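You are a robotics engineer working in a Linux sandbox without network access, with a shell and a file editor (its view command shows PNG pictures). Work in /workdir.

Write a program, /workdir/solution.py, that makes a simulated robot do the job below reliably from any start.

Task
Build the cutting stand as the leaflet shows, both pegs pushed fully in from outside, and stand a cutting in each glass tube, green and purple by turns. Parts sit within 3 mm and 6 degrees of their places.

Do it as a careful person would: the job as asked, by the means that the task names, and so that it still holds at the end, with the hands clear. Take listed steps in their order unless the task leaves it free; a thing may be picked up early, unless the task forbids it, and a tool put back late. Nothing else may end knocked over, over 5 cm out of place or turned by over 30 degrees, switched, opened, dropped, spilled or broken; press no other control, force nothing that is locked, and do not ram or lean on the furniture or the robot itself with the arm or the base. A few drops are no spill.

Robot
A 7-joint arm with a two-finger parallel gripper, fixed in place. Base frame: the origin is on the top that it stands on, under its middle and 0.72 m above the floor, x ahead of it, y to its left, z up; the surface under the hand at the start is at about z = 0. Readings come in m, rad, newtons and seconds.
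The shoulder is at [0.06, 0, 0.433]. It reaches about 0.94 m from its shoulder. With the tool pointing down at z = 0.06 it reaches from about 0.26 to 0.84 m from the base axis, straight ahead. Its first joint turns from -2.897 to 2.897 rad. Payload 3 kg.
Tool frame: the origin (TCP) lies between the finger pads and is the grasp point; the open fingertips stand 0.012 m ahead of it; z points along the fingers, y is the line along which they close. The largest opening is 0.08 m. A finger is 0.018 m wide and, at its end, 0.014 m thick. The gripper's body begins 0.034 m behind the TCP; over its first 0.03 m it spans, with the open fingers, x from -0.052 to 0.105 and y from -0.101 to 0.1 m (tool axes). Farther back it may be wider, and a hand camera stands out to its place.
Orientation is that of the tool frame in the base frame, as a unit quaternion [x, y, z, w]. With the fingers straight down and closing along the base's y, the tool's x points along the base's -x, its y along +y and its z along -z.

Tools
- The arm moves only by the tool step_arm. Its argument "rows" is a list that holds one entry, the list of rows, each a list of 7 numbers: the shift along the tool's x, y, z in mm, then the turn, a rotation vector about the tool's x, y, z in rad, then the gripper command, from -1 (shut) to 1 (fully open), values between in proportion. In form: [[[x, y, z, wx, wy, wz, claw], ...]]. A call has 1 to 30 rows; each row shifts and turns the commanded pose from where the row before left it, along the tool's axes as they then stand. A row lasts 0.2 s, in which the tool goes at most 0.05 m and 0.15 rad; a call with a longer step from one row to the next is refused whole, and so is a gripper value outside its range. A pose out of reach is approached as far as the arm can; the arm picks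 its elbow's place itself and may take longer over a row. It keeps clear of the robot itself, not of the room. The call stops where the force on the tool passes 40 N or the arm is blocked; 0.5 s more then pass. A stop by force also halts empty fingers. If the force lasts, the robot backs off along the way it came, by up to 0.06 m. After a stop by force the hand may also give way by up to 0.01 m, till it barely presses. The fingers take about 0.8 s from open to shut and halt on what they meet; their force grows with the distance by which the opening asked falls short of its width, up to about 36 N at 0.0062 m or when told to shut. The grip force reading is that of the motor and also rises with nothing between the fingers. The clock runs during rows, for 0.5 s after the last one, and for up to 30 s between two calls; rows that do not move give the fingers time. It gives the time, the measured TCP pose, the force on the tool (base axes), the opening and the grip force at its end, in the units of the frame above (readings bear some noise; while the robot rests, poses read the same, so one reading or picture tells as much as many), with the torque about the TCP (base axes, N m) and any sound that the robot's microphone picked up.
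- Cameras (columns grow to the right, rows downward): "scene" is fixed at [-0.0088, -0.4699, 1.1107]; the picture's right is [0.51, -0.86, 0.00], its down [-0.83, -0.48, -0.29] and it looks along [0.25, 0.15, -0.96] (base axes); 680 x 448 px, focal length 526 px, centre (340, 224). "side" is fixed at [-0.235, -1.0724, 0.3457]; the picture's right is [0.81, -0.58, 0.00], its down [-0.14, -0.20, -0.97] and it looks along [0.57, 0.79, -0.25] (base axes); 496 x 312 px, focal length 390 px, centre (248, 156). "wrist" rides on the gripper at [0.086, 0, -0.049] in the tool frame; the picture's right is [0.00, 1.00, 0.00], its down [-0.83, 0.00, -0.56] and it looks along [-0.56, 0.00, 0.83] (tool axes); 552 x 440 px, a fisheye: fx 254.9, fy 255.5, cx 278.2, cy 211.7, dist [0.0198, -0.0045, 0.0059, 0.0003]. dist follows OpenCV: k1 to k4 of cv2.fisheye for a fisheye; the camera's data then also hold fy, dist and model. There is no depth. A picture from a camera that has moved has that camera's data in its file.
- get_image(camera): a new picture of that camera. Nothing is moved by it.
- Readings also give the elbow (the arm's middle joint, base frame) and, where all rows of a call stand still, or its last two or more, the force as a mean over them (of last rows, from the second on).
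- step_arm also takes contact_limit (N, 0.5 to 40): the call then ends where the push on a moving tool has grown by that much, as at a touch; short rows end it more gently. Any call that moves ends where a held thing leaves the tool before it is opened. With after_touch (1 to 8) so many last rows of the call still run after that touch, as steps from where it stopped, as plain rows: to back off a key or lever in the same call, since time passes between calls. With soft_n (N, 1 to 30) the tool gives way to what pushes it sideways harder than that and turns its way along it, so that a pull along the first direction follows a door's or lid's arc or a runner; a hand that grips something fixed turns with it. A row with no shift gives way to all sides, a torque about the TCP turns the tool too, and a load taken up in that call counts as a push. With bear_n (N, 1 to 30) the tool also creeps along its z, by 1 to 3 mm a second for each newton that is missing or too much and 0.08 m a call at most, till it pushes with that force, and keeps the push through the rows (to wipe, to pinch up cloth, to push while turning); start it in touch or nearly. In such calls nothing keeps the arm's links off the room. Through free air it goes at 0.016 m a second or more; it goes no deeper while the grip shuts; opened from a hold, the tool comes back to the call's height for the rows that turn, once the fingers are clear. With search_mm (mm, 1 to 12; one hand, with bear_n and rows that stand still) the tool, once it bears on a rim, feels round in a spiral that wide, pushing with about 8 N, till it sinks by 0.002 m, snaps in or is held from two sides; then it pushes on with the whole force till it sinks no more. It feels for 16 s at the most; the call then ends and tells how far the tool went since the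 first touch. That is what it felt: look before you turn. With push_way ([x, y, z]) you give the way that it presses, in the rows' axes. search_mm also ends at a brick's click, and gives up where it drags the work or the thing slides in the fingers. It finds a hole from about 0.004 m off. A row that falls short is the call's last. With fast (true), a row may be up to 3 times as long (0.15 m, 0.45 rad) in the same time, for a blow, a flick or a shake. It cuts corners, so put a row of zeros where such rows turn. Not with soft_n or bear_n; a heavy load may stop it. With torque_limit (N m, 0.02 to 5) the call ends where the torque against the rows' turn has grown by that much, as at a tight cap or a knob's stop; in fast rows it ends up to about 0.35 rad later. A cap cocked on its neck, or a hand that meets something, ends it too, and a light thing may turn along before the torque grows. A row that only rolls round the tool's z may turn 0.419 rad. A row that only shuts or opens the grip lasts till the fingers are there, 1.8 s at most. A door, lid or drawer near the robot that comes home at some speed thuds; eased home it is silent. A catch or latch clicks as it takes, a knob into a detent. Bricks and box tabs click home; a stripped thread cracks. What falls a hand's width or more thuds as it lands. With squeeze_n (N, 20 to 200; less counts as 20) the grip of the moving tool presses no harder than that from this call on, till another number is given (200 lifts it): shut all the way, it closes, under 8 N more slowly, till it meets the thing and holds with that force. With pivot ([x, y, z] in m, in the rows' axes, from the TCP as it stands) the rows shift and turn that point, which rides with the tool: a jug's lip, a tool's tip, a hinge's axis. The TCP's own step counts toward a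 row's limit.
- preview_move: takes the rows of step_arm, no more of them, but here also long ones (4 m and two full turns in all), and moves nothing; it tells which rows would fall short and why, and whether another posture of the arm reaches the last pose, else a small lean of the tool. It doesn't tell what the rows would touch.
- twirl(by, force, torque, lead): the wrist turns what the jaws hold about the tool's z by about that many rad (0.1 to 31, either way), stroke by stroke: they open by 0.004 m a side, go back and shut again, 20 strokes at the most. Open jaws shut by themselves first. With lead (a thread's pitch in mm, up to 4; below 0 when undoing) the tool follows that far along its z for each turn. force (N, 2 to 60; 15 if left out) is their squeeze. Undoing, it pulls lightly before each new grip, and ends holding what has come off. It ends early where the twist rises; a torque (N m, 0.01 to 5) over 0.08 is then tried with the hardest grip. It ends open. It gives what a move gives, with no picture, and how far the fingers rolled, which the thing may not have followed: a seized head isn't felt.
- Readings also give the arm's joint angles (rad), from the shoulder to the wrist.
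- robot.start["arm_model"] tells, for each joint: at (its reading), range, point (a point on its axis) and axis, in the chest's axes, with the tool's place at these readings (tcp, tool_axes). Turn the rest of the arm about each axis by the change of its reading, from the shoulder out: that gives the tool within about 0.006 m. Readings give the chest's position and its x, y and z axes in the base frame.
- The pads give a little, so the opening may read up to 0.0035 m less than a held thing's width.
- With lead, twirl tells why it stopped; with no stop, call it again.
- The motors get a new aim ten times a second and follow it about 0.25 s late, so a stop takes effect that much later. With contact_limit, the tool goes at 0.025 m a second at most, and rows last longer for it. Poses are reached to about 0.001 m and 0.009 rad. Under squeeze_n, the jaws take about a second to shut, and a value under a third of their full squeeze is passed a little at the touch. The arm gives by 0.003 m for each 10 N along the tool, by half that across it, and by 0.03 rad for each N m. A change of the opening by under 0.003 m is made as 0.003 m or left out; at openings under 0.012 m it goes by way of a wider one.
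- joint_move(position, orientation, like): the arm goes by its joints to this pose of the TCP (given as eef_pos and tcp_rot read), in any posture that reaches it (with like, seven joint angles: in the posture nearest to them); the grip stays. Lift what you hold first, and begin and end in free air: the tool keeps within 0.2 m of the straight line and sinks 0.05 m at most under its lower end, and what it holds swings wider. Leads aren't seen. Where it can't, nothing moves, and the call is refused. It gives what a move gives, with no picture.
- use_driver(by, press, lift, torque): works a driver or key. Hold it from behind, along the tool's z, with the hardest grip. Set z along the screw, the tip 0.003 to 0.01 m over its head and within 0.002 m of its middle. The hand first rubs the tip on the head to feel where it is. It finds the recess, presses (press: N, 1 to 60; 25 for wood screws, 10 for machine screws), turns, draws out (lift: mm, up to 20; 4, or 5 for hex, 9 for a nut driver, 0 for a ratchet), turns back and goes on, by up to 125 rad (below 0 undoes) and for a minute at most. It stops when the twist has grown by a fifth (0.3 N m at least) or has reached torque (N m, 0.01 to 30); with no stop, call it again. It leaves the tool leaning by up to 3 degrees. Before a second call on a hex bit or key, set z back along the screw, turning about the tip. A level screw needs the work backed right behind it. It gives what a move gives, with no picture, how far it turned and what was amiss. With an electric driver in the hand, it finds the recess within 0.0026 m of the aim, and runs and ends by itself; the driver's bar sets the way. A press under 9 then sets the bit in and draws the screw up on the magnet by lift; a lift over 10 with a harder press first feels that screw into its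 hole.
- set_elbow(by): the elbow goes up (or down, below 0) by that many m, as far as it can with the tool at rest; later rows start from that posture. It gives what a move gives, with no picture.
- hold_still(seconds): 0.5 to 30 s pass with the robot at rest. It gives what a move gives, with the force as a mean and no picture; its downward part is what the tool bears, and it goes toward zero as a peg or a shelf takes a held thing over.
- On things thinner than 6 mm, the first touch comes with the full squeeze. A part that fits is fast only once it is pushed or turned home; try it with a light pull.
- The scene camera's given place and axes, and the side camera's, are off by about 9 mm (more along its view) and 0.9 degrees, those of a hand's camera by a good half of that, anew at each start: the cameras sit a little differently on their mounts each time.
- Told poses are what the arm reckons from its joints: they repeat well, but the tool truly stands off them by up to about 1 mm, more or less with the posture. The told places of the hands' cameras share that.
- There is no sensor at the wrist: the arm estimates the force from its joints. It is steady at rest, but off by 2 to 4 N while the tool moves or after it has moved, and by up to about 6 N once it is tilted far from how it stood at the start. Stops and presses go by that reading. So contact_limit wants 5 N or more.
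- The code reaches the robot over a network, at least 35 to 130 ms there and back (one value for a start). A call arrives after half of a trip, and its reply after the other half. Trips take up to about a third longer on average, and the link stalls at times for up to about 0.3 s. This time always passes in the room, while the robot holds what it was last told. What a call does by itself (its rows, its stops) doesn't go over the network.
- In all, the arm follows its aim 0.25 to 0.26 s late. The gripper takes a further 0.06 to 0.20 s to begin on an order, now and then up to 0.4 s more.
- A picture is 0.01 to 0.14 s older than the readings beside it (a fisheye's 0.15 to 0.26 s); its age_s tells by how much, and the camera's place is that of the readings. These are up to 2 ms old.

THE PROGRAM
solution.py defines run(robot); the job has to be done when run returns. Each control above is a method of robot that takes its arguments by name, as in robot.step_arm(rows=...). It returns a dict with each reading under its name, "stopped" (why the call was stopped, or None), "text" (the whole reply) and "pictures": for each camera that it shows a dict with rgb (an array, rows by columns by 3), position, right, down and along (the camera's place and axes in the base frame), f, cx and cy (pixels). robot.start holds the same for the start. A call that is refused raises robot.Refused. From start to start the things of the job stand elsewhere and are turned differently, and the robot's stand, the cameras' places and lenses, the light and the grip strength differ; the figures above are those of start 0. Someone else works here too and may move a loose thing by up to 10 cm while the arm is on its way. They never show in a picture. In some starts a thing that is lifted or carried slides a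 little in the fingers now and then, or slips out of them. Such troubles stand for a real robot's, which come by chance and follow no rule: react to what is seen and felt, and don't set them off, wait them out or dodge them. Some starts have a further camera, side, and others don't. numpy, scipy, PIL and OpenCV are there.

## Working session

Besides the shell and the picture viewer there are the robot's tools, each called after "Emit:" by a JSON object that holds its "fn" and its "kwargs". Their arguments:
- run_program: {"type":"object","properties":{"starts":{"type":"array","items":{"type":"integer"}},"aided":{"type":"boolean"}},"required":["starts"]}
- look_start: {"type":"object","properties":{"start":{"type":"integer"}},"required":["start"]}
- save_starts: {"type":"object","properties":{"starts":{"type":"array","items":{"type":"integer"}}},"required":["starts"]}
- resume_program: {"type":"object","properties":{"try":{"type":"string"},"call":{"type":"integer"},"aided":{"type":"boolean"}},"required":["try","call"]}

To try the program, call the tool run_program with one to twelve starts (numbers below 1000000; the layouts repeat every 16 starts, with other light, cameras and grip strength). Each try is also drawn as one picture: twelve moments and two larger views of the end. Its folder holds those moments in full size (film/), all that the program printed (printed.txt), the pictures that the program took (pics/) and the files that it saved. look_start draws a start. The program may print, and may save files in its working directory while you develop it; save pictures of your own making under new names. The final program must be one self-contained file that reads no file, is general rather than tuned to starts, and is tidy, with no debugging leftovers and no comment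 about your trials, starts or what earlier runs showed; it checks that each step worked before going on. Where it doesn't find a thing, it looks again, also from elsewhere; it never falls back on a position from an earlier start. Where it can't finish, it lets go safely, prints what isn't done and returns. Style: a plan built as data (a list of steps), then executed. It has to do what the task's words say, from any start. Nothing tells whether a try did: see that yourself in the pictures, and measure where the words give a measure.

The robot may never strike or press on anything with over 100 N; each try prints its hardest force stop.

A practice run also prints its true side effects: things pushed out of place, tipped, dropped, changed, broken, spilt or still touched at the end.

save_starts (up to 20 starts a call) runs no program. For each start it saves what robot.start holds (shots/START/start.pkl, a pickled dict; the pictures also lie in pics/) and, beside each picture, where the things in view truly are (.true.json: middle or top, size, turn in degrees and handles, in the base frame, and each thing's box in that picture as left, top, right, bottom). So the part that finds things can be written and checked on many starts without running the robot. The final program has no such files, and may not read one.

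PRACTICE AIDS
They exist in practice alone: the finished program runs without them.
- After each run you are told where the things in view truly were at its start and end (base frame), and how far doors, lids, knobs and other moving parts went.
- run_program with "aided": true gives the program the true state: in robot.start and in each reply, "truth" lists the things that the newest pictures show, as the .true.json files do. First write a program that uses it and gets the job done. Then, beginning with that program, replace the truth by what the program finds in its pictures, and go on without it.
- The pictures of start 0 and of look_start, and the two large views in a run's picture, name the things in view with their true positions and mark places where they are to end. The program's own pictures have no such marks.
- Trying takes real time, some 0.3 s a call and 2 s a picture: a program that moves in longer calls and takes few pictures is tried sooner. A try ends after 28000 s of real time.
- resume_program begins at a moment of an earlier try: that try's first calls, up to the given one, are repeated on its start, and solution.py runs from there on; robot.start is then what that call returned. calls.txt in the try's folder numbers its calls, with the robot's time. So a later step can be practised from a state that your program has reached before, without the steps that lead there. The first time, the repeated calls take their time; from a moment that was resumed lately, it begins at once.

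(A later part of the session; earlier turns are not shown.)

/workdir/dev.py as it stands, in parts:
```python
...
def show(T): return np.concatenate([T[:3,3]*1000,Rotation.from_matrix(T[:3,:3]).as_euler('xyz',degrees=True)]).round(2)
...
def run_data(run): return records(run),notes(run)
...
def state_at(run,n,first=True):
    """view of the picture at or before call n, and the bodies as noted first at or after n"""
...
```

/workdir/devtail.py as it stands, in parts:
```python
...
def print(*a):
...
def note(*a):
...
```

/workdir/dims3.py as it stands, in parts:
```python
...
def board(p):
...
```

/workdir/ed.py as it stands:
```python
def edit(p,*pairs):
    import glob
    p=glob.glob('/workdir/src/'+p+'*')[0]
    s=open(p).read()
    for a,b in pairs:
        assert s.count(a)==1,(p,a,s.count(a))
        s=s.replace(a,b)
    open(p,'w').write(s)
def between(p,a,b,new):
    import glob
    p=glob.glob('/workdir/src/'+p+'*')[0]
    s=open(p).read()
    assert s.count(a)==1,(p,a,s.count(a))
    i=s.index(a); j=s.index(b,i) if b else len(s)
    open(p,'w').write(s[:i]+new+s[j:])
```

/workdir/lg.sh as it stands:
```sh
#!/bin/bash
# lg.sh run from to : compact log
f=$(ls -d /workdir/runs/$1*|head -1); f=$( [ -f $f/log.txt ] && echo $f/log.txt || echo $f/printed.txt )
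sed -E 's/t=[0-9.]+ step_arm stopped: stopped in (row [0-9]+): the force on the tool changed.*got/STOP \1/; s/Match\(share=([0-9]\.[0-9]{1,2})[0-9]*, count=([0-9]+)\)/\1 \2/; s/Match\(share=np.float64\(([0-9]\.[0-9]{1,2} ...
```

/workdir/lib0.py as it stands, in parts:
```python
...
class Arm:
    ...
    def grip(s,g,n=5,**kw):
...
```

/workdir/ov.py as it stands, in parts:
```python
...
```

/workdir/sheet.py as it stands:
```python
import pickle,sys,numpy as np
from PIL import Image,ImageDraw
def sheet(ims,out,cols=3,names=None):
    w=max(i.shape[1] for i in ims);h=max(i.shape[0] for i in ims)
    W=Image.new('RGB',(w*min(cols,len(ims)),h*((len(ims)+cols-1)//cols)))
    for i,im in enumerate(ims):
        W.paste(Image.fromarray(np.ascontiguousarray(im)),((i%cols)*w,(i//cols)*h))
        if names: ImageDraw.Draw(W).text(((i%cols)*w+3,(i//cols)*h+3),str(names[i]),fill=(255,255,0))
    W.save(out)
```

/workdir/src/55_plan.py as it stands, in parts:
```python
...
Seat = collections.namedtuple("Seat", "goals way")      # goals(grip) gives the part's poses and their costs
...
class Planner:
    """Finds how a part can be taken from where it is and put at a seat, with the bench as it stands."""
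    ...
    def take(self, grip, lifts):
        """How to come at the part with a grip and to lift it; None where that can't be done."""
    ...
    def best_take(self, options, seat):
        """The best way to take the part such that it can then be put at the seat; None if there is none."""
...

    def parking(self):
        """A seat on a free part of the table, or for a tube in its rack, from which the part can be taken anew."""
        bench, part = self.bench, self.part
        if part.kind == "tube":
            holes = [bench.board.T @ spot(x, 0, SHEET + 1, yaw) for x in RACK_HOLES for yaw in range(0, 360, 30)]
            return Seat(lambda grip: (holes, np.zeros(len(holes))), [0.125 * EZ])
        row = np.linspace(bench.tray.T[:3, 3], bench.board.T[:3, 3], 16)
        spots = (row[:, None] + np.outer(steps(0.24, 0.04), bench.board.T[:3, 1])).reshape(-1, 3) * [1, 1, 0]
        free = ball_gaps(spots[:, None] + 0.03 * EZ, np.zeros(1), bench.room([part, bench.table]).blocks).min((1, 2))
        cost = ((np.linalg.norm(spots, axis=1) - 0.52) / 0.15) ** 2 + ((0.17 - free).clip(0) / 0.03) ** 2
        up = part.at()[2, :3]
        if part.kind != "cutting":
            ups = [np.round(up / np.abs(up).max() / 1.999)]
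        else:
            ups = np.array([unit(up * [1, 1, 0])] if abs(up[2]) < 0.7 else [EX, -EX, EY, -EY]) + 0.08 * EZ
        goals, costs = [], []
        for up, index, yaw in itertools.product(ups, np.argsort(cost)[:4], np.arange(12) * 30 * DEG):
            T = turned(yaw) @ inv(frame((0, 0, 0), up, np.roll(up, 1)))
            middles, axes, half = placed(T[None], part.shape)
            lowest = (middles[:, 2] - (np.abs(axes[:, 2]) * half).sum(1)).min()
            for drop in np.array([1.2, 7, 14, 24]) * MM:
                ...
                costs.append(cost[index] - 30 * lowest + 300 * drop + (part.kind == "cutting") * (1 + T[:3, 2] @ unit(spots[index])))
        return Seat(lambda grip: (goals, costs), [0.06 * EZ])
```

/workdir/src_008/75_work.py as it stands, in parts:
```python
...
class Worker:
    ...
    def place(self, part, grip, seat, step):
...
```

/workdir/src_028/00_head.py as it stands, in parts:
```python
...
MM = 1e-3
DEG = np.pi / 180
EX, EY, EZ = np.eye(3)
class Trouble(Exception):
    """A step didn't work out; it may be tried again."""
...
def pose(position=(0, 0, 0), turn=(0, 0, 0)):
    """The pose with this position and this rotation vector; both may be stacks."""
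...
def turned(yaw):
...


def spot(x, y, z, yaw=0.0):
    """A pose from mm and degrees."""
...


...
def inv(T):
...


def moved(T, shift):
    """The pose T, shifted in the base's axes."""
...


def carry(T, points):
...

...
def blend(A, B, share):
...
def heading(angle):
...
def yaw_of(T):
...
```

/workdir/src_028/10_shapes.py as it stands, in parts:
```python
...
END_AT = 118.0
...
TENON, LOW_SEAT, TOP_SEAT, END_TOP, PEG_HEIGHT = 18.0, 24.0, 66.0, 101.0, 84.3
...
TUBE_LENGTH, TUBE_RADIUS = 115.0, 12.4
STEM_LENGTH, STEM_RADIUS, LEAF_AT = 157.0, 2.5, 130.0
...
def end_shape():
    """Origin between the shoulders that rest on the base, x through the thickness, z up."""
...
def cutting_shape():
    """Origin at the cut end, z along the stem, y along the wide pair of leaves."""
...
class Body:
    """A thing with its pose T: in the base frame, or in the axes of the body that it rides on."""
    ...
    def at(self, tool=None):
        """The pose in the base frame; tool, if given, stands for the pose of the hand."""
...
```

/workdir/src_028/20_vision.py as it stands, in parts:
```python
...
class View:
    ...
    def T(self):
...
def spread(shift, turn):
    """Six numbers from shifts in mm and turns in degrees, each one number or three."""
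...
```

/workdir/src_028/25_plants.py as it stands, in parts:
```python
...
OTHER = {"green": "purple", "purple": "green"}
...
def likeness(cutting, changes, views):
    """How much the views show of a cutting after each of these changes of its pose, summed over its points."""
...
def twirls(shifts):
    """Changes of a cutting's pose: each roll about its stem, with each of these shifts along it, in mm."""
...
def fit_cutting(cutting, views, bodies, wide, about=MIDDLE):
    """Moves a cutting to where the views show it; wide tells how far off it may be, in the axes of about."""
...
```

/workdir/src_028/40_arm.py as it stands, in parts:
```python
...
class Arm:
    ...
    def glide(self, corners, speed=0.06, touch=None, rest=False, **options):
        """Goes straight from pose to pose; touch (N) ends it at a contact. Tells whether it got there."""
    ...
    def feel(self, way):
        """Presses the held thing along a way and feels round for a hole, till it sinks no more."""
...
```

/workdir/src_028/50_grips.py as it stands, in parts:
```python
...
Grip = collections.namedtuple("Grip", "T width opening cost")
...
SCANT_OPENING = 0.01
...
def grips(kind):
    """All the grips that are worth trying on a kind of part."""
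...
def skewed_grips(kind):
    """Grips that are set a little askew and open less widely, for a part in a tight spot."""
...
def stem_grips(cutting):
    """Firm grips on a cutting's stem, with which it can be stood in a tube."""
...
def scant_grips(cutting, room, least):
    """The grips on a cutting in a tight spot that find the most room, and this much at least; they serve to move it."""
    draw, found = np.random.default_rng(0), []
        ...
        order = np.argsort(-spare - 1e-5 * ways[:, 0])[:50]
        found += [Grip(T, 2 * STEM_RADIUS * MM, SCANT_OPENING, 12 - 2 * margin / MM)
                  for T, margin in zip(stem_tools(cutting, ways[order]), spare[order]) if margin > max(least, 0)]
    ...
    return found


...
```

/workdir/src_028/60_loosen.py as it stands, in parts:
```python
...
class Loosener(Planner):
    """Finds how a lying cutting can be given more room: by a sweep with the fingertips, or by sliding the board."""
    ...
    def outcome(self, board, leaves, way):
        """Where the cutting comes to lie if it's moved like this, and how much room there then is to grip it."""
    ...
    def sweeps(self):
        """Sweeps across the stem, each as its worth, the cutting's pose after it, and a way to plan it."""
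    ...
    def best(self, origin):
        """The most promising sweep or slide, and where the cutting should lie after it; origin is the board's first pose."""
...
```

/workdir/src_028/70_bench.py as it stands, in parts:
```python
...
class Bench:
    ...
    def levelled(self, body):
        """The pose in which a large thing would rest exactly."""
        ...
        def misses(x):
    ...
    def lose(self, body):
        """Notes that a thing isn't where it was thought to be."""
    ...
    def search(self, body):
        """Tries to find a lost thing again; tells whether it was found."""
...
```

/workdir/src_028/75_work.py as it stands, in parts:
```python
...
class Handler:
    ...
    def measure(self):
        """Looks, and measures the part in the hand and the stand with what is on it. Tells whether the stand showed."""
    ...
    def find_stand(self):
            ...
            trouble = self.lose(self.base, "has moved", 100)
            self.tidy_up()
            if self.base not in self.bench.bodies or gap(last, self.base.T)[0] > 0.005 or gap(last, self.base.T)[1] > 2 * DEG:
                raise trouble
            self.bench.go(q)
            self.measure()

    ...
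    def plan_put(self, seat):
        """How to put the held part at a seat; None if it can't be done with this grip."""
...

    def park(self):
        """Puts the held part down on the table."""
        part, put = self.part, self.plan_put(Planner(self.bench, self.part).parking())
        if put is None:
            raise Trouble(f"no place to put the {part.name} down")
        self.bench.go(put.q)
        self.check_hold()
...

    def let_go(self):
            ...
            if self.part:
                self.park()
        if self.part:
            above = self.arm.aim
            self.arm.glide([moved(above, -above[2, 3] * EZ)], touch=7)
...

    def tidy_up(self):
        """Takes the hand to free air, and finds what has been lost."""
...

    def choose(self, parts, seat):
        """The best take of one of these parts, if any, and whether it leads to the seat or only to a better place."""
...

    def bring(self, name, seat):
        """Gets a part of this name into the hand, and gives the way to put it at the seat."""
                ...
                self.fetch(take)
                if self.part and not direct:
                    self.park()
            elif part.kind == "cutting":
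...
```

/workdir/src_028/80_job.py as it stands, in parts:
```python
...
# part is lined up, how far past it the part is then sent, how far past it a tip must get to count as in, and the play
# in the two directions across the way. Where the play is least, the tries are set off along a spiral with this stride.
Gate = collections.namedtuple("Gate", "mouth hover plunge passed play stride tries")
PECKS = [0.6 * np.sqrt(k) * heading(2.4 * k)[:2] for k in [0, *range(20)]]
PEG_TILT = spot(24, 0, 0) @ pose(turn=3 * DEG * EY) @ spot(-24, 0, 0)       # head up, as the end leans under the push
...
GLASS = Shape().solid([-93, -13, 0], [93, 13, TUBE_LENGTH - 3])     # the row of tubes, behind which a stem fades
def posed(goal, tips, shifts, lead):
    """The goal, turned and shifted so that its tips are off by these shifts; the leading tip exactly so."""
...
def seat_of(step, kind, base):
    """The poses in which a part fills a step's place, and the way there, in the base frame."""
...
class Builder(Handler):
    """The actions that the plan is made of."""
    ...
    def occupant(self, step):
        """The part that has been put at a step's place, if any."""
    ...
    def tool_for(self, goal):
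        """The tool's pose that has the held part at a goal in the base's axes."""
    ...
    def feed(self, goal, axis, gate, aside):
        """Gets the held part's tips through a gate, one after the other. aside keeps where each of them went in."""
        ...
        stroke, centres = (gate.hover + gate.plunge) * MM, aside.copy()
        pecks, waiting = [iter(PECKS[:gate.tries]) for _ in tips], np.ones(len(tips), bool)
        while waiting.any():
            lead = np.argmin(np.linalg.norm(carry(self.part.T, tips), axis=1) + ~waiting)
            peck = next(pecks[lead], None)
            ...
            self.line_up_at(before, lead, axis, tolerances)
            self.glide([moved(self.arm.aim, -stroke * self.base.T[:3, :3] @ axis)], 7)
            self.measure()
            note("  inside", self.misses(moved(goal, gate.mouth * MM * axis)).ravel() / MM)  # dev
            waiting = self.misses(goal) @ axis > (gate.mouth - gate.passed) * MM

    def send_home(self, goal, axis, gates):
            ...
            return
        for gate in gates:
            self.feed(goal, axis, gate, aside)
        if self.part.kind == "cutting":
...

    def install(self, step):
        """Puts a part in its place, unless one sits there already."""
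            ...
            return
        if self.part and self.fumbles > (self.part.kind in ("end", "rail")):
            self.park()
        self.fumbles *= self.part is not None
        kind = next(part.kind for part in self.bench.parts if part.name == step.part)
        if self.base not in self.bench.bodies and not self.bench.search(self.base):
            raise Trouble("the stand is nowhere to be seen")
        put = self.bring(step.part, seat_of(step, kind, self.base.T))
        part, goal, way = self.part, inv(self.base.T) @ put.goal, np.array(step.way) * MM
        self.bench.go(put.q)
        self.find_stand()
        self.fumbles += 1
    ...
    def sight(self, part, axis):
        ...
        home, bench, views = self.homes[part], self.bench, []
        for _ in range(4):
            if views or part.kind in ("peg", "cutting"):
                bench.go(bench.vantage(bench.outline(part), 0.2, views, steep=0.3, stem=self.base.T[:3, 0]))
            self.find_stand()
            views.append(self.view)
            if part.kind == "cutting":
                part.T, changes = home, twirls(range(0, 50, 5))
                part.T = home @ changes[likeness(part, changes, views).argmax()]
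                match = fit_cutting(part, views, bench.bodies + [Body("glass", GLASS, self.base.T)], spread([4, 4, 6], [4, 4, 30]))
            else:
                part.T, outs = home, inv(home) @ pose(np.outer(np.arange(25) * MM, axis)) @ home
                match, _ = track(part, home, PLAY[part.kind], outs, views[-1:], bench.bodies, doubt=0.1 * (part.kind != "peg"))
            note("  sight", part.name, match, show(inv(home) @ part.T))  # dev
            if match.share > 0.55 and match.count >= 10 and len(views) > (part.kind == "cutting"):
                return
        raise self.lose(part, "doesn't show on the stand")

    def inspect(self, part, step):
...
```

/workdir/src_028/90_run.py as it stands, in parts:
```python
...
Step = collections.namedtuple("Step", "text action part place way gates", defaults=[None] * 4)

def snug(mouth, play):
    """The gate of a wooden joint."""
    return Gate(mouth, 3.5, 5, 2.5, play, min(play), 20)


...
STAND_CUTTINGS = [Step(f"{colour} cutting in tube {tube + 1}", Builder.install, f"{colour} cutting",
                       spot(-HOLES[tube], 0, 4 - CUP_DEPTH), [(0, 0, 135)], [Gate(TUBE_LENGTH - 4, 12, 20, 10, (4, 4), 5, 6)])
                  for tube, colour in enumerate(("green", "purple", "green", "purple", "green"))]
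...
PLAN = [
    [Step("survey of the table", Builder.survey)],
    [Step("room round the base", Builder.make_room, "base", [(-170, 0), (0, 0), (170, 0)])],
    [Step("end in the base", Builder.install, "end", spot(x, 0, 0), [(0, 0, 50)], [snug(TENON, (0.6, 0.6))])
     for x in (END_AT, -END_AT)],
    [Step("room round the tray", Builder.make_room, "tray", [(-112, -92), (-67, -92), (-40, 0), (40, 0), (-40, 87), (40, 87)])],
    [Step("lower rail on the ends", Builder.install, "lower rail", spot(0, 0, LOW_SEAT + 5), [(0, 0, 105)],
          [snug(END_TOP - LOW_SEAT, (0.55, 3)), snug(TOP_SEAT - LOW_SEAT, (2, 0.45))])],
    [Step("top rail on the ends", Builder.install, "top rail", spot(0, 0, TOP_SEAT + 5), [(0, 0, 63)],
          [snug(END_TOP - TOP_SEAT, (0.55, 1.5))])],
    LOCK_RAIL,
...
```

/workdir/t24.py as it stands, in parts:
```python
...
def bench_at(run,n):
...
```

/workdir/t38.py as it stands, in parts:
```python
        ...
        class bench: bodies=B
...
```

```bash
cd /workdir && ./lg.sh 028_start6 720 790 | grep -v 'land\|candidate' | cut -c1-150 | head -32; python ov.py 028_start6 c100,20,460,380 z1 k3 646 648 655 658 raw 648 658
```

```text
[720] recognise green cutting 1.0 46 [-0.12 0.14 0.24 0.02 0.11 -0.29]
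[723] width 0.0039 squeeze 7.6 off [-0.6 0.27 0.07 -0.03 0.24 -0.18]
[729] held 0.97 38 [1.3 1.01 0.67 3.98 -1.21 2.28]
[729] stand 0.58 93 False [311.94 326.28 21.73 -0.05 -0.11 81.32] lean 0.0
[730] gate 94.0028537953762 tip 0 [0. 0. 0.]
[732] held 0.97 38 [-0.57 -1.17 -0.58 -7.39 -0.13 -3.89]
[732] stand 0.63 193 False [311.92 326.39 21.59 -0.07 -0.12 81.35] lean -0.0
[732] before [-2.39 -1.99 2.33]
[734] held 0.92 38 [-0.19 -1.52 0.45 -9.29 -2.81 -5.05]
[734] stand 0.59 312 False [311.73 326.07 21.53 -0.09 -0.07 81.35] lean 0.0
[734] inside [1.03 2.16 -18.39]
[741] stand 0.85 191 False [312.14 326.54 21.69 0.06 -0.01 81.44] lean 0.0
[741] sight green cutting 0.94 18 [-21.74 -3.07 2.02 5.62 7.09 18.97]
[744] stand 0.77 639 False [311.82 326.19 21.74 -0.06 -0. 81.49] lean 0.0
[744] sight green cutting 0.76 43 [-20.52 -4.54 2.73 5.44 6.82 20.37]
[744] === step purple cutting in tube 4 t 1342.5 cpu 156
[744] take purple cutting False None
[750] recognise purple cutting 0.61 34 [6.28 -2.2 0.04 -0.93 -3.03 -1.85]
[750] take purple cutting False None
[750] loosen Sweep -2.4 [-279.2 62.17 2.5 -0. -85.51 -37.75]
 [754] STOP row 7 touch F=[0.4, 1.9, 0.1]
[754] sweep False [0.27 -1.08 -4.91 -0.01 -0.08 -0.25] [0.4 1.9 0.1]
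[755] swept [0.36 -0.61 -4.69 -0.01 -0.08 -0.25] [-1.2 2.8 0.]
[769] search purple cutting True [321.34 431.06 181.32 142.83 79.46 44.07]
[769] take purple cutting True (np.float64(19.4), array([-10.58, 1.18, 93.22, -180. , 60. , 173.65]))
[775] recognise purple cutting 0.57 38 [-1.03 1.98 -0.32 2.27 -0.3 -1.1]
[775] take purple cutting True (np.float64(18.8), array([-10.6 , 0.92, 93.22, -180. , 60. , 175.06]))
[778] recognise purple cutting 0.53 26 [-0.97 1.41 -1.37 0.41 0.16 -1.32]
[781] width 0.0021 squeeze 0.0 off [0.08 0.29 -0.11 -0.06 0.36 0.14]
!! purple cutting in tube 4: the purple cutting wasn't caught
[782] === step purple cutting in tube 4 t 1419.4 cpu 171
```

View /workdir/v/ov.png

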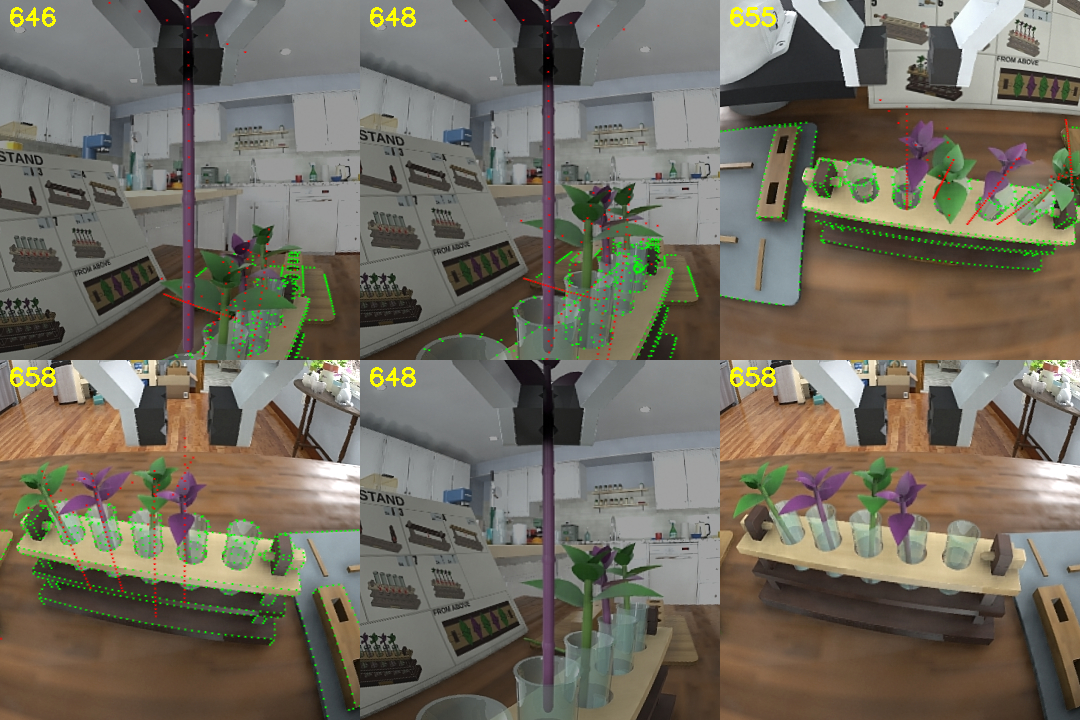

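```bash
cd /workdir && ./py - <<'EOF'
from ed import edit,between
edit('25',('''def cutting_match(''','''@functools.lru_cache(None)
def leanings():
    """Poses that a cutting may take in a tube, from the one in which it stands upright in the middle."""
    x, y, a, b, lift, roll = np.random.default_rng(0).uniform(-1, 1, (6, 2500))
    foot, rim = np.column_stack([6 * x, 6 * y, 30 * lift ** 4]) * MM, np.column_stack([9 * a, 9 * b, 0 * a]) * MM
    return pose(foot, np.cross(EZ, rim - foot) / (TUBE_LENGTH * MM)) @ turned(roll * np.pi / 2)


def cutting_match('''))
edit('80',('''                part.T, changes = home, twirls(range(0, 50, 5))
                part.T = home @ changes[likeness(part, changes, views).argmax()]
                match = fit_cutting(part, views, bench.bodies + [Body("glass", GLASS, self.base.T)], spread([4, 4, 6], [4, 4, 30]))
''','''                part.T = home
                part.T = home @ leanings()[likeness(part, leanings(), views).argmax()]
                match = fit_cutting(part, views, bench.bodies + [Body("glass", GLASS, self.base.T)], spread(1, [0.7, 0.7, 8]))
'''),
('''        elif part.kind == "cutting":
            mouth = carry(part.T, (TUBE_LENGTH - 3) * MM * EZ) - step.place[:3, 3]
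            if np.linalg.norm(mouth[:2]) > (TUBE_RADIUS + 2) * MM or off[0] @ axis > 0.04:
                raise self.lose(part, "isn't in its tube")
        elif np.linalg.norm''','''        elif part.kind != "cutting" and np.linalg.norm'''))
EOF
cat > t53.py <<'EOF'
from dev import *
import sys
out=collections.defaultdict(list)
for run in sys.argv[1:]:
    L,N=run_data(run)
    S=[x for x in N if x[1].strip()=='sight' and x[2]['step'][0]>=8 and PLAN[x[2]['step'][0]][x[2]['step'][1]].part.endswith('cutting')]
    row=[]
    for a,b in zip(S,S[1:]):
        if a[2]['step']!=b[2]['step'] or b[0]-a[0]>8 or (row and row[-1][0]==a[0]): continue
        step=PLAN[a[2]['step'][0]][a[2]['step'][1]]
        (v1,B),(v2,_)=state_at(run,a[0]),state_at(run,b[0])
        base=[x for x in B if x.name=='base'][0]; col=step.part.split()[0]
        def test(place,col):
            c=Body('c',cutting_shape(),base.at()@place,kind='cutting',colour=col)
            c.T=c.T@leanings()[likeness(c,leanings(),[v1,v2]).argmax()]
            m=fit_cutting(c,[v1,v2],B+[Body('g',GLASS,base.at())],spread(1,[.7,.7,8]))
            return m,show(inv(base.at()@place)@c.T)
        m,o=test(step.place,col); w,_=test(step.place,OTHER[col])
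        k=a[2]['step'][1]
        e=[test(STAND_CUTTINGS[k+1].place,c)[0] for c in OTHER] if a[2]['step'][0]==8 and k<4 else []
        row.append((b[0],))
        print(run,b[0],col[0],'%.2f %d'%m,o.round(0)[:3],'wrong %.2f %d'%w,'empty',['%.2f %d'%x for x in e])
EOF
(for r in 0 2 6 11 13 10 15; do ./py t53.py 028_start$r > /tmp/o53_$r.txt & done; wait; cat /tmp/o53_*.txt | sed 's/028_start//; s/ \+/ /g')
```

```text
0 516 g 0.97 36 [5. 6. 2.] wrong 0.00 29 empty ['0.50 30', '0.00 23']
0 553 p 0.92 36 [-4. -7. -0.] wrong 0.50 20 empty ['0.06 35', '0.17 35']
0 590 g 0.97 36 [-6. 1. 1.] wrong 0.26 23 empty ['0.24 34', '0.05 37']
0 627 p 0.92 36 [-7. -0. 1.] wrong 0.35 17 empty ['0.03 34', '0.11 36']
0 661 g 0.97 36 [-2. -8. 1.] wrong 0.14 22 empty []
0 674 g 0.94 36 [ 1. 4. -0.] wrong 0.29 17 empty ['0.61 23', '0.90 31']
0 682 p 0.94 36 [-5. -3. -1.] wrong 0.62 21 empty ['0.92 36', '0.23 43']
0 688 g 0.97 36 [-5. 3. 2.] wrong 0.50 36 empty ['0.34 32', '0.97 35']
0 695 p 0.92 36 [-7. -0. 1.] wrong 0.45 33 empty ['0.81 36', '0.29 17']
0 703 g 0.97 38 [-9. 5. 4.] wrong 0.50 14 empty []
10 501 g 0.94 36 [-2. 6. 0.] wrong 0.00 13 empty ['0.17 36', '0.00 38']
10 539 p 0.89 36 [-1. 9. 0.] wrong 0.33 21 empty ['0.02 42', '0.22 36']
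10 577 g 0.97 36 [-3. 5. 2.] wrong 0.31 26 empty ['0.67 36', '0.05 40']
10 640 g 0.97 36 [-4. -6. 0.] wrong 0.14 7 empty []
11 411 g 0.94 36 [-6. -3. -0.] wrong 0.02 42 empty ['0.31 36', '0.00 42']
11 483 p 0.91 33 [-8. -5. 1.] wrong 0.17 18 empty ['0.06 34', '0.22 32']
11 520 g 0.94 36 [-4. -3. 0.] wrong 0.25 20 empty ['0.22 36', '0.02 48']
11 629 p 0.79 34 [-4. 10. 1.] wrong 0.32 19 empty ['0.00 36', '0.16 38']
11 670 g 0.97 36 [-0. 11. -0.] wrong 0.23 13 empty []
11 695 g 0.89 35 [ 2. -4. 2.] wrong 0.30 20 empty ['0.21 34', '0.74 35']
11 703 p 0.92 36 [-5. -0. 0.] wrong 0.23 26 empty ['0.92 38', '0.40 25']
11 711 g 0.84 38 [4. 1. 6.] wrong 0.38 26 empty ['0.33 24', '0.77 35']
11 719 p 0.96 28 [ 0. -3. 0.] wrong 0.27 22 empty ['0.88 34', '0.37 19']
11 726 g 0.97 34 [-2. 3. 0.] wrong 0.33 24 empty []
13 395 g 0.94 36 [-0. -6. 3.] wrong 0.03 33 empty ['0.16 38', '0.07 46']
13 469 p 0.97 36 [-3. 8. 1.] wrong 0.13 23 empty ['0.00 44', '0.50 36']
13 504 g 0.94 36 [ 3. -3. -1.] wrong 0.57 28 empty ['0.52 33', '0.12 32']
13 607 p 0.89 36 [4. 4. 0.] wrong 0.46 41 empty ['0.00 31', '0.48 42']
13 679 g 0.97 36 [-0. 4. 2.] wrong 0.30 43 empty []
13 692 g 0.89 36 [-0. -5. 3.] wrong 0.41 27 empty ['0.14 42', '0.81 36']
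13 699 p 0.97 36 [-2. 7. 0.] wrong 0.20 30 empty ['0.92 36', '0.45 31']
13 706 g 0.92 36 [-3. -4. 0.] wrong 0.48 33 empty ['0.58 36', '0.88 32']
13 712 p 0.88 34 [ 7. -8. 1.] wrong 0.53 32 empty ['1.00 30', '0.68 28']
13 718 g 0.94 35 [ 6. -2. 1.] wrong 0.62 26 empty []
15 517 g 0.94 36 [4. 7. 1.] wrong 0.08 26 empty ['0.49 35', '0.00 36']
15 554 p 0.94 36 [ 6. -5. -1.] wrong 0.65 17 empty ['0.17 36', '0.24 33']
15 592 g 0.97 36 [-0. -2. -0.] wrong 0.16 25 empty ['0.36 36', '0.10 40']
15 691 g 0.97 36 [-2. -6. 0.] wrong 0.03 29 empty []
2 921 g 0.97 36 [4. 5. 2.] wrong 0.00 31 empty ['0.19 42', '0.00 36']
2 996 p 0.94 36 [-1. -2. -0.] wrong 0.33 27 empty ['0.00 39', '0.17 36']
2 1031 g 1.00 36 [-0. 7. 2.] wrong 0.35 20 empty ['0.22 37', '0.00 46']
2 1106 p 0.89 36 [-1. -6. -0.] wrong 0.20 30 empty ['0.00 32', '0.33 36']
2 1180 g 0.89 36 [-1. -7. 0.] wrong 0.31 26 empty []
2 1194 g 0.86 36 [11. 4. 1.] wrong 0.23 22 empty ['0.34 32', '0.75 36']
2 1202 p 0.75 36 [ 1. -6. -0.] wrong 0.34 29 empty ['0.94 36', '0.20 30']
2 1209 g 0.97 34 [2. 7. 1.] wrong 0.33 18 empty ['0.41 34', '0.90 31']
2 1216 p 0.94 34 [-3. 0. 1.] wrong 0.40 35 empty ['0.94 36', '0.67 18']
2 1224 g 0.89 36 [-1. -6. 2.] wrong 0.30 27 empty []
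6 420 g 0.97 36 [-4. 10. 1.] wrong 0.07 29 empty ['0.20 40', '0.00 42']
6 514 p 0.97 36 [-3. 7. -1.] wrong 0.21 28 empty ['0.00 34', '0.35 34']
6 585 g 0.97 36 [1. 7. 0.] wrong 0.29 31 empty ['0.29 35', '0.00 30']
6 658 p 0.97 33 [-1. -0. -1.] wrong 0.50 26 empty ['0.00 36', '0.05 40']
6 744 g 0.92 36 [-1. -5. 1.] wrong 0.30 10 empty []
```

```bash
cd /workdir && ./lg.sh 028_start2 260 362 | grep -v 'land\|candidate\|stand' | cut -c1-150
```

```text
[260] held 0.85 52 [0.26 0.05 0.1 -0.06 -0.21 -0.21]
[260] home [0.01 -0.72 0.01]
[263] sight end 0.85 92 [0.09 0.32 0.06 -0.2 -0.05 -0.76]
[263] === step end in the base t 352.7 cpu 45
[263] take end False (np.float64(3.0), array([-10., 0., 88., -0., 90., 0.]))
[266] recognise end 0.85 66 [0.92 0.26 0.36 -0.93 0.72 0.14]
[269] width 0.0277 squeeze 26.1 off [0.32 0.04 -0.28 0.32 0.09 0.13]
[275] held 0.89 61 [-0.58 0.05 0.38 -0. 0.16 -0.25]
[285] search end True [-12.99 -516.89 5.62 96.56 89.49 6.45]
[285] take end False (np.float64(3.3), array([-10., 0., 88., -0., 90., 0.]))
[288] recognise end 0.86 66 [0.29 0.19 0.36 -0.14 0.05 0.09]
[291] width 0.0277 squeeze 25.8 off [0.18 -0.26 -0.04 0.03 -0.02 0.04]
[296] held 0.89 58 [-0.28 0.18 -0.27 -0.05 -0.19 -0.05]
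[306] search end True [-22.03 -508.8 4.48 50. 88.34 -130.75]
[306] take end False (np.float64(3.3), array([-10., 0., 88., -0., 90., 0.]))
[309] recognise end 0.88 67 [-0.27 -0.69 0.19 -0.32 0.48 -0.2]
[312] width 0.0277 squeeze 26.0 off [0.09 -0.24 0.45 -0.08 0.14 -0.09]
[317] held 0.93 57 [-0.01 0.08 -0.05 0.13 0.14 0.22]
[327] search end True [-12.14 -516.81 4.61 44.06 89.04 -46.42]
[327] take end False (np.float64(3.3), array([-10., 0., 88., -0., 90., 0.]))
[330] recognise end 0.82 69 [-0.3 -0.05 0.33 -0.25 0.45 -0.13]
[333] width 0.0277 squeeze 26.3 off [-0.1 -0.37 -0.12 0.21 -0.08 -0.06]
[338] held 0.91 57 [-0.08 0.25 0.1 -0.07 0.09 0.18]
[348] search end True [-22. -508.78 4.91 10.92 88.67 -169.2]
[348] take end True (np.float64(3.6), array([-10., 0., 88., 180., 60., 180.]))
[351] recognise end 0.87 71 [0.84 -0.64 -0.5 -0.5 0.28 -0.11]
[354] width 0.0277 squeeze 26.0 off [0.1 0.21 -0.13 0.1 -0.01 0.2]
[361] held 0.95 59 [-0.31 0.15 -0.16 0.11 0.09 -0.21]
[362] gate 18.0 tip 0 [0. 0. 0.]
```

```bash
cd /workdir && ./py - <<'EOF'
from ed import edit,between
edit('90',('''def snug(mouth, play):
    """The gate of a wooden joint."""
    return Gate(mouth, 3.5, 5, 2.5, play, min(play), 20)
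''','''def slot(mouth, play):
    """The gate of a rail's slot."""
    return Gate(mouth, 3.5, 5.5, 3.6, play, min(play), 20)
'''),
('[snug(TENON, (0.6, 0.6))]','[Gate(TENON, 3.5, 6, 4.5, (0.9, 0.9), 1.5, 5, feel=True)]'),
('''    [Step("end in the base", Builder.install, "end", spot(x, 0, 0), [(0, 0, 50)], ''','''    [Step("end in the base", Builder.install, "end", spot(x, 0, 0), [(0, 0, 50)],
          '''),
('feel=True)])\n     for x in (END_AT, -END_AT)]','feel=True)]) for x in (END_AT, -END_AT)]'),
('[snug(END_TOP - LOW_SEAT, (0.55, 3)), snug(TOP_SEAT - LOW_SEAT, (2, 0.45))]','[slot(END_TOP - LOW_SEAT, (0.55, 3)), slot(TOP_SEAT - LOW_SEAT, (2, 0.45))]'),
('[snug(END_TOP - TOP_SEAT','[slot(END_TOP - TOP_SEAT'))
edit('80',('''# in the two directions across the way. Where the play is least, the tries are set off along a spiral with this stride.
Gate = collections.namedtuple("Gate", "mouth hover plunge passed play stride tries")''',
'''# in the two directions across the way. Where the play is least, the tries are set off along a spiral with this stride.
# With feel, a tip that bears on the rim feels round for the mouth.
Gate = collections.namedtuple("Gate", "mouth hover plunge passed play stride tries feel", defaults=[False])'''),
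('''        pecks, waiting = [iter(PECKS[:gate.tries]) for _ in tips], np.ones(len(tips), bool)
        while waiting.any():
''','''        pecks = [iter(PECKS[:gate.tries]) for _ in tips]
        while (waiting := self.misses(goal) @ axis > (gate.mouth - gate.passed) * MM).any():
'''),
('''            self.glide([moved(self.arm.aim, -stroke * self.base.T[:3, :3] @ axis)], 7)
            self.measure()
''','''            inward = -self.base.T[:3, :3] @ axis
            if not self.glide([moved(self.arm.aim, stroke * inward)], 7) and gate.feel:
                self.arm.feel(inward)
            self.measure()
'''),
('''            waiting = self.misses(goal) @ axis > (gate.mouth - gate.passed) * MM
''',''),
('''        self.tidy_up()
        if self.occupant(step):''','''        self.tidy_up()
        if self.base not in self.bench.bodies and not self.bench.search(self.base):
            raise Trouble("the stand is nowhere to be seen")
        if self.occupant(step):'''),
('''        if self.part and self.fumbles > (self.part.kind in ("end", "rail")):
            self.park()
        self.fumbles *= self.part is not None
        kind = next(part.kind for part in self.bench.parts if part.name == step.part)
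        if self.base not in self.bench.bodies and not self.bench.search(self.base):
            raise Trouble("the stand is nowhere to be seen")
        put = self.bring(step.part, seat_of(step, kind, self.base.T))
''','''        kind = next(part.kind for part in self.bench.parts if part.name == step.part)
        seat = seat_of(step, kind, self.base.T)
        if self.part and self.fumbles > (self.part.kind in ("end", "rail")):
            self.park(seat)
        self.fumbles *= self.part is not None
        put = self.bring(step.part, seat)
'''),
('''                part.T = home @ leanings()[likeness(part, leanings(), views).argmax()]
                match = fit_cutting(part, views, ''','''                part.T = home @ leanings()[likeness(part, leanings(), views[-2:]).argmax()]
                match = fit_cutting(part, views[-2:], '''),
('''            if match.share > 0.55 and match.count >= 10 and len(views) > (part.kind == "cutting"):''',
'''            if match.count >= 10 and (match.share > 0.7 and len(views) > 1 if part.kind == "cutting" else match.share > 0.55):'''))
between('80','        for gate in gates:\n            self.feed(','    def install','''        for _ in range(4):
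            for gate in gates:
                self.feed(goal, axis, gate, aside)
            if self.part.kind == "peg" or (self.misses(goal) @ axis).max() < 1.5 * MM:
                return
            if self.part.kind == "cutting":
                if self.glide([moved(self.arm.aim, -(self.misses(goal)[0] @ axis) * EZ)], 7) or self.misses(goal)[0] @ axis < 0.02:
                    return
                break
            self.arm.aim = blend(self.arm.aim, self.arm.T, 0.4)
            self.glide([self.tool_for(posed(goal, tips, aside, 0))], 7)
            self.measure()
            note("  home", self.misses(goal).ravel() / MM)  # dev
        if (self.misses(goal) @ axis).max() > 0.006:
            raise Trouble(f"the {self.part.name} doesn't go all the way down")

''')
edit('75',('''    def park(self):
        """Puts the held part down on the table."""
        part, put = self.part, self.plan_put(Planner(self.bench, self.part).parking())
        if put is None:
            raise Trouble(f"no place to put the {part.name} down")
''','''    def plan_parking(self, seat):
        """How to put the held part down; if it can be, such that a new grip then leads to the seat."""
        part, puts = self.part, []
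        while len(puts) < 8 and (put := self.plan_put(Planner(self.bench, part).parking([put.goal for put in puts]))):
            if seat is None or self.best_take(Body(part.name, part.shape, put.goal, kind=part.kind), seat, "seat"):
                return put
            puts.append(put)
        if not puts:
            raise Trouble(f"no place to put the {part.name} down")
        return puts[0]

    def park(self, seat=None):
        """Puts the held part down on the table, on its way to a seat."""
        part, put = self.part, self.plan_parking(seat)
'''),
('''                self.park()
                continue
''','''                self.park(seat if self.part.name == name else None)
                continue
'''),
('''                if self.part and not direct:
                    self.park()''','''                if self.part and not direct:
                    self.park(seat)'''))
between('75','    def choose(','    def bring(','''    def best_take(self, part, seat, purpose):
        """The best take of a part that leads to the seat, to a parking place, or to one by any grip that will hold."""
        planner = Planner(self.bench, part, grazing=purpose == "rescue" and part.kind == "cutting")
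        if part.kind != "cutting":
            options = skewed_grips(part.kind) if purpose == "rescue" else grips(part.kind)
        elif purpose == "rescue":
            options = scant_grips(part, planner.room, (0.8 + self.snags[part]) * MM)
        else:
            options = stem_grips(part)
        return options and planner.best_take(options, seat if purpose == "seat" else planner.parking())

    def choose(self, parts, seat):
        """The best take of one of these parts, if any, and whether it leads to the seat or only to a better place."""
        for purpose in ("seat", "parking", "rescue"):
            takes = [take for part in parts if (take := self.best_take(part, seat, purpose))]
            if takes:
                return min(takes, key=lambda take: take.cost), purpose == "seat"
        return None, False

''')
edit('80',('            self.park(seat)\n','            self.park(seat if self.part.name == step.part else None)\n'))
edit('55',('''    def parking(self):
        """A seat on a free part of the table, or for a tube in its rack, from which the part can be taken anew."""''',
'''    def parking(self, shunned=()):
        """A seat on a free part of the table, unlike the shunned poses, or for a tube in its rack."""'''),
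('''        return Seat(lambda grip: (goals, costs), [0.06 * EZ])''','''        for T in shunned:
            costs = costs + 4 * np.exp(-np.linalg.norm((goals - T)[:, :2] * [1.5, 1.5, 1.5, 8], axis=(1, 2)))
        return Seat(lambda grip: (goals, costs), [0.06 * EZ])'''))
edit('50',('''        found += [Grip(T, 2 * STEM_RADIUS * MM, SCANT_OPENING, 12 - 2 * margin / MM)''','''        found += [Grip(T @ pose(0.7 * min(margin, 0.003) * EZ), 2 * STEM_RADIUS * MM, SCANT_OPENING, 12 - 2 * margin / MM)'''))
EOF
python3 --version; cat t14.py t24.py
```

```text
Python 3.13.15
from dev import *
def setup(s):
    b,views=surveyed(s)
    if (b.base.T[:2,0]@b.base.T[:2,3])<0: b.base.T=b.base.T@turned(np.pi)
    for col,T in pickle.load(open(f'v/cut{s}.pkl','rb'))[:]:
        if sum(p.colour==col for p in b.parts)<(3 if col=='green' else 2):
            k=Body(col+' cutting',cutting_shape(),T,kind='cutting',colour=col); b.parts.append(k); b.bodies.append(k)
    return b
tl=lambda X:round(np.degrees(np.arccos(-X[2,2])))
def dry(b,quiet=False,upto=None):
    w=Builder(b)
    for step in [x for st in PLAN[:-1] for x in st if x.part]:
        t=time.time()
        if step.action is Builder.make_room:
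            body=getattr(b,step.part); sl=Planner(b,body).elbow_room(b.levelled(body),step.place)
            if sl: print('  ',step.text,show(inv(body.T)@sl.goal)[[0,1,5]],show(sl.grip.T),round(sl.cost,1),round(time.time()-t,1)); body.T=sl.goal
            continue
        if upto and step.part.endswith(upto): break
        loose=[p for p in b.parts if p.name==step.part and p not in w.homes]
        seat=seat_of(step,loose[0].kind,b.base.T); tag=''; put=None
        for k in range(3):
            r,direct=w.choose(loose,seat)
            if r is None: break
            p=r.part
            if direct: put=Planner(b,p).best_put([r.grip],seat)[1]; break
            pl=Planner(b,p); pp=pl.best_put([r.grip],pl.parking())[1]; tag+=f'PARK({r.cost:.1f}) '; p.parent=None; p.T=pp.goal
        if not put: print('  ',step.text,tag,'NONE',round(time.time()-t,1)); p=loose[0]; p.parent=b.base; p.T=step.place; w.homes[p]=p.T; continue
        if tag or not quiet or r.cost>8: print('  ',step.text,tag,round(r.cost,1),'grip',(r.grip.T[:3,3]*1e3).round(),round(r.grip.width*1e3),'tilt',tl(p.at()@r.grip.T),tl(put.goal@r.grip.T),'cam',(put.goal@r.grip.T)[2,0].round(1),'lift',len(r.lift),'put',round(put.cost,1),show(inv(b.base.T)@put.goal)[[2,5]],round(time.time()-t,1),'s',flush=True)
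        p.parent=b.base; p.put(put.goal)
        if p.kind=='cutting': p.T[2,3]=-.001
        w.homes[p]=p.T
        if p.kind=='peg':
            T0=b.base.T
            for dx in (-20,20):
                b.base.T=T0@spot(dx,0,0); g,pp=Planner(b,p).best_put(grips('peg'),seat_of(step,'peg',b.base.T))
                if pp is None: print('   peg fails with stand shifted',dx)
            b.base.T=T0
            axis=unit(step.way[-1]); start=[.018*axis+h*EZ for h in (.035,0)]
            push,put=Planner(b,p).best_put(pushes(),Seat(lambda grip: ([b.base.T @ step.place], [0.0]), list(start @ b.base.T[:3, :3].T)))
            if not quiet or not put or put.cost>5: print('   press',put and (round(put.cost,1),tl(push.T),round(yaw_of(push.T)/DEG)))
if __name__=='__main__':
  for s in map(int,sys.argv[1:]):
    b=setup(s); print('start',s); dry(b,True,'cutting' if s in (2,3,6,10,11,13,15) else None)
from dev import *
def bench_at(run,n):
    L,N=run_data(run); st=[x for x in N if x[0]<=n][-1][2]
    m=n
    while isinstance(L[m][2],str) or 'eef_pos' not in L[m][2]: m-=1
    class R: start=dict(L[m][2]); Refused=Trouble
    R.start['pictures']=L[0][2]['pictures']
    arm=Arm(R); arm.first={c:View(p,arm.mounts[c],toolof(L[0][2]),.08) for c,p in L[0][2]['pictures'].items()}
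    bench=Bench(arm); w=Builder(bench)
    for k,T in st['mounts'].items(): arm.mounts[k].T=T
    pool=[bench.board,bench.tray,bench.base,bench.leaflet,bench.counter]+bench.parts+bench.bodies
    by={'hand':arm.hand,'board':bench.board,'tray':bench.tray,'base':bench.base,None:None}
    every=[]; bench.bodies=[]
    for (name,kind,col,W,T,par),known in zip(st['bodies'],st['known']):
        c=[b for b in pool if b.name==name]
        if c: b=c[0]; pool.remove(b)
        else: b=Body(name,cutting_shape(),kind=kind,colour=col); bench.parts.append(b)
        b.T,b.parent=T,by[par]; every.append(b)
        if known: bench.bodies.append(b)
        if par=='hand': w.part=b
    arm.opening=st['opening']; w.anchor=st['anchor']; w.way_out=st['way_out']
    if st['grip']: w.grip=Grip(*st['grip'])
    for k,T in st['homes']: w.homes[every[k]]=T
    return w
if __name__=='__main__':
    w=bench_at('013_start4',574); b=w.bench; L,_=run_data('013_start4')
    for n in range(568,575): print(n,show(toolof(L[n][2])),np.array(L[n][2]['joint angles']),L[n][2]['stopped'])
    q=np.array(L[569][2]['joint angles']); room=b.room(); loads=b.loads()
    print(show(forward(q)[0]), room.arm_gap(q[None],loads), room.load_gap(forward(q[None])[0],loads))
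    step=PLAN[5][3]; put=w.plan_put(seat_of(step,'tube',b.base.T)); print(put.q, show(forward(put.q)[0]))
    print(room.arm_gap(put.q[None],loads), room.load_gap(forward(put.q[None])[0],loads))
    print(list(itertools.islice(room.routes(q,put.q,loads),2)))
```

```bash
cd /workdir && cat > t54.py <<'EOF'
from t24 import *
import dev
def note(*a): print(*a)
dev.note=note
w=bench_at('028_start2',275); b=w.bench
step=PLAN[2][0]; seat=seat_of(step,'end',b.base.T)
t=time.time(); p=w.plan_parking(seat); print(show(p.goal),time.time()-t, bool(w.best_take(Body('end',end_shape(),p.goal),seat,'seat')))
for run,n in (('028_start10',577),('028_start15',598)):
    w=bench_at(run,n); b=w.bench
    c=[p for p in b.parts if p.colour=='purple' and p not in w.homes][0]
    seat=seat_of(STAND_CUTTINGS[3],'cutting',b.base.T); org=b.levelled(b.board)
    for k in range(4):
        t=time.time(); take,direct=w.choose([c],seat)
        print(run,(carry(c.at(),[[0,0,0],[0,0,.13]])*1e3).round().ravel(),direct,take and (round(take.cost,1),show(take.grip.T)),round(time.time()-t,1))
        if take: break
        move,T=Loosener(b,c).best(org)
        if isinstance(move,Slide): b.board.T=move.goal; print(show(inv(org)@move.goal))
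        c.parent,c.T=None,T
EOF
./py t54.py
```

```text
[ -22.37 -508.46    7.1  -180.     90.      0.  ] 0.10282325744628906 True
028_start10 [ 918. -155.    1.  865. -272.   20.] False None 0.1
loosen Slide -5.9 [157.33 156.03   2.5    0.   -82.27  49.93]
[-42.   0.   0.   0.   0.  -0.]
028_start10 [ 905. -172.    2.  826. -274.   20.] False None 0.2
loosen Slide -5.7 [192.61 145.82   2.5   -0.   -82.27  56.66]
[-36.37 -21.     0.     0.     0.    -0.  ]
028_start10 [ 898. -183.    2.  832. -293.   20.] False None 0.2
loosen Slide -4.5 [196.56 177.93   2.5   -0.   -82.27  49.21]
[-42.   0.   0.   0.   0.  -0.]
028_start10 [ 907. -171.    2.  827. -272.   20.] False None 0.2
loosen Slide -5.8 [195.47 146.96   2.5    0.   -82.27  56.  ]
[-36.37 -21.     0.     0.     0.    -0.  ]
028_start15 [ 464. -741.    8.  344. -791.   14.] False None 0.1
loosen Slide 2.4 [ 48.22 210.87   7.5    0.   -87.55 140.3 ]
[-21.   -36.37   0.     0.     0.    -0.  ]
028_start15 [ 425. -687.    8.  342. -787.   13.] False (np.float64(6.5), array([  8.78,  -0.05,  29.72,   7.51, -53.12,  -5.84])) 1.2<sys>:0: UserWarning: Gimbal lock detected. Setting third angle to zero since it is not possible to uniquely determine all angles.
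```

```bash
cd /workdir && cat > t55.py <<'EOF'
from t24 import *
import dev, warnings; warnings.simplefilter('ignore')
w=bench_at('028_start10',577); b=w.bench
for p in list(b.parts):
    if p.colour=='green' and p not in w.homes: b.bodies.remove(p)
c=[p for p in b.parts if p.colour=='purple' and p not in w.homes][0]
seat=seat_of(STAND_CUTTINGS[3],'cutting',b.base.T); org=b.levelled(b.board)
print('board',show(org),'base',show(b.base.T),'leaflet',show(b.leaflet.T))
print('cutting in board',(carry(inv(org)@c.at(),[[0,0,0],[0,0,.13]])*1e3).round())
move,T=Loosener(b,c).best(org); b.board.T=move.goal; c.parent,c.T=None,T
print('cutting in board',(carry(inv(b.board.T)@c.at(),[[0,0,0],[0,0,.13]])*1e3).round())
lo=Loosener(b,c)
for worth,T,plan in sorted(lo.sweeps(),key=lambda o:-o[0])[:12]:
    print(round(worth*1e3,1),T is not None and (carry(inv(b.board.T)@T,[[0,0,0],[0,0,.13]])*1e3).round().ravel(),(plan.args[1]*1e3).round(),plan.args[2],bool(plan()))
for x in (60,30,0,-40,-80,-120):
    for y,a in ((60,0),(45,20),(70,10)):
        T,s=lo.outcome(b.board.T,carry(b.board.T,[x*MM,y*MM,0]),-heading(yaw_of(b.board.T)+a*DEG)); print(x,y,a,round(s*1e3,1),end=' | ')
    print()
EOF
./py t55.py; ./lg.sh 028_start10 651 660 | cut -c1-150;  ./lg.sh 028_start15 602 610 | cut -c1-150; ./py - <<'EOF'
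from dev import *
for run,ns in (('028_start10',(653,654,655,686,719,751)),('028_start15',(604,605,606,778))):
    L,N=run_data(run)
    for n in ns: o=L[n][2]; print(n,o['eef_pos'],o['force'],o['ft_torque'],(o['stopped'] or '')[:60])
EOF
```

```text
board [ 753.62 -334.55    0.      0.      0.      2.3 ] base [ 395.11 -341.36   22.7    -0.17   -0.03    3.94] leaflet [429.21 -93.5    6.37 -30.15   0.29   1.23]
cutting in board [[171. 173.   1.]
 [114.  58.  20.]]
cutting in board [[237. 106.   2.]
 [119.  53.  20.]]
1.3 [191. 164.   2. 117.  59.  20.] [-69.  12.   0.] False False
0.9 [216. 141.   2. 119.  57.  20.] [-17.  47.   0.] False False
0.9 [218. 139.   2. 119.  57.  20.] [-27.  22.   0.] False True
0.8 [190. 164.   2. 117.  59.  20.] [-54.  45.   0.] False False
0.8 [219. 137.   2. 119.  56.  20.] [-17.  47.   0.] False False
0.7 [198. 159.   2. 117.  58.  20.] [-54.  45.   0.] False False
0.6 [223. 132.   2. 119.  56.  20.] [-12.  33.   0.] False False
0.2 [221. 135.   2. 119.  56.  20.] [-27.  22.   0.] False False
0.1 [226. 129.   2. 120.  56.  20.] [-12.  33.   0.] False False
0.1 [229. 124.   2. 120.  55.  20.] [-17.  14.   0.] False False
0.1 [212. 146.   2. 118.  57.  20.] [-39.  32.   0.] False False
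0.1 [212. 146.   2. 118.  57.  20.] [-24.  66.   0.] False False
60 60 0 3.5 | 60 45 20 2.6 | 60 70 10 1.4 | 
30 60 0 3.6 | 30 45 20 -1000.0 | 30 70 10 2.3 | 
0 60 0 3.6 | 0 45 20 -1000.0 | 0 70 10 2.3 | 
-40 60 0 3.6 | -40 45 20 -1000.0 | -40 70 10 2.3 | 
-80 60 0 3.6 | -80 45 20 -1000.0 | -80 70 10 2.3 | 
-120 60 0 3.6 | -120 45 20 -1000.0 | -120 70 10 -1.9 | 
[651] drag board 0.90 225 [753.44 -334.69 0.92 -0.05 0.05 2.23] [776.07 -370.06 0. 0. 0. 2.3]
[653] width 0.03 squeeze 41.9 off [0.29 -0.14 -0. -0.11 -0. -0.07]
 [654] STOP row 3 touch F=[6.1, -3.8, -1.0]
[602] drag board 0.94 146 [213.93 -638.73 0.18 0.44 0.32 -90.23] [177.82 -617.38 0. 0. 0. -90.15]
[604] width 0.04 squeeze 32.4 off [-0.33 0.33 -0.3 -0.24 0.08 -0.23]
 [605] STOP row 4 touch F=[-2.1, 0.6, -0.8]
653 [0.7237, -0.2209, 0.05] [0.6, -0.9, -2.9] [-0.21, -0.38, -0.13] 
654 [0.7322, -0.2328, 0.0496] [6.1, -3.8, -1.0] [0.39, 0.5, 0.04] stopped in row 3: the force on the tool changed by as much a
655 [0.7315, -0.2324, 0.0504] [2.8, -1.4, -3.3] [0.01, 0.2, 0.0] 
686 [0.7558, -0.1968, 0.0491] [2.0, -2.5, -3.6] [0.2, 0.09, -0.16] 
719 [0.7468, -0.2567, 0.0492] [2.2, -2.5, 0.6] [0.15, 0.43, -0.11] 
751 [0.756, -0.2236, 0.0489] [1.6, -2.1, -1.8] [0.47, 0.01, -0.13] 
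604 [0.2137, -0.6134, 0.0403] [-0.6, -1.0, -0.5] [0.01, -0.17, 0.18] 
605 [0.1906, -0.5997, 0.0403] [-2.1, 0.6, -0.8] [-0.18, -0.55, 0.27] stopped in row 4: the force on the tool changed by as much a
606 [0.1916, -0.5997, 0.0402] [-1.0, -0.4, -0.4] [0.02, -0.08, 0.02] 
778 [0.2134, -0.5786, 0.0394] [-1.0, -0.2, -1.4] [0.24, 0.02, 0.48] 
```

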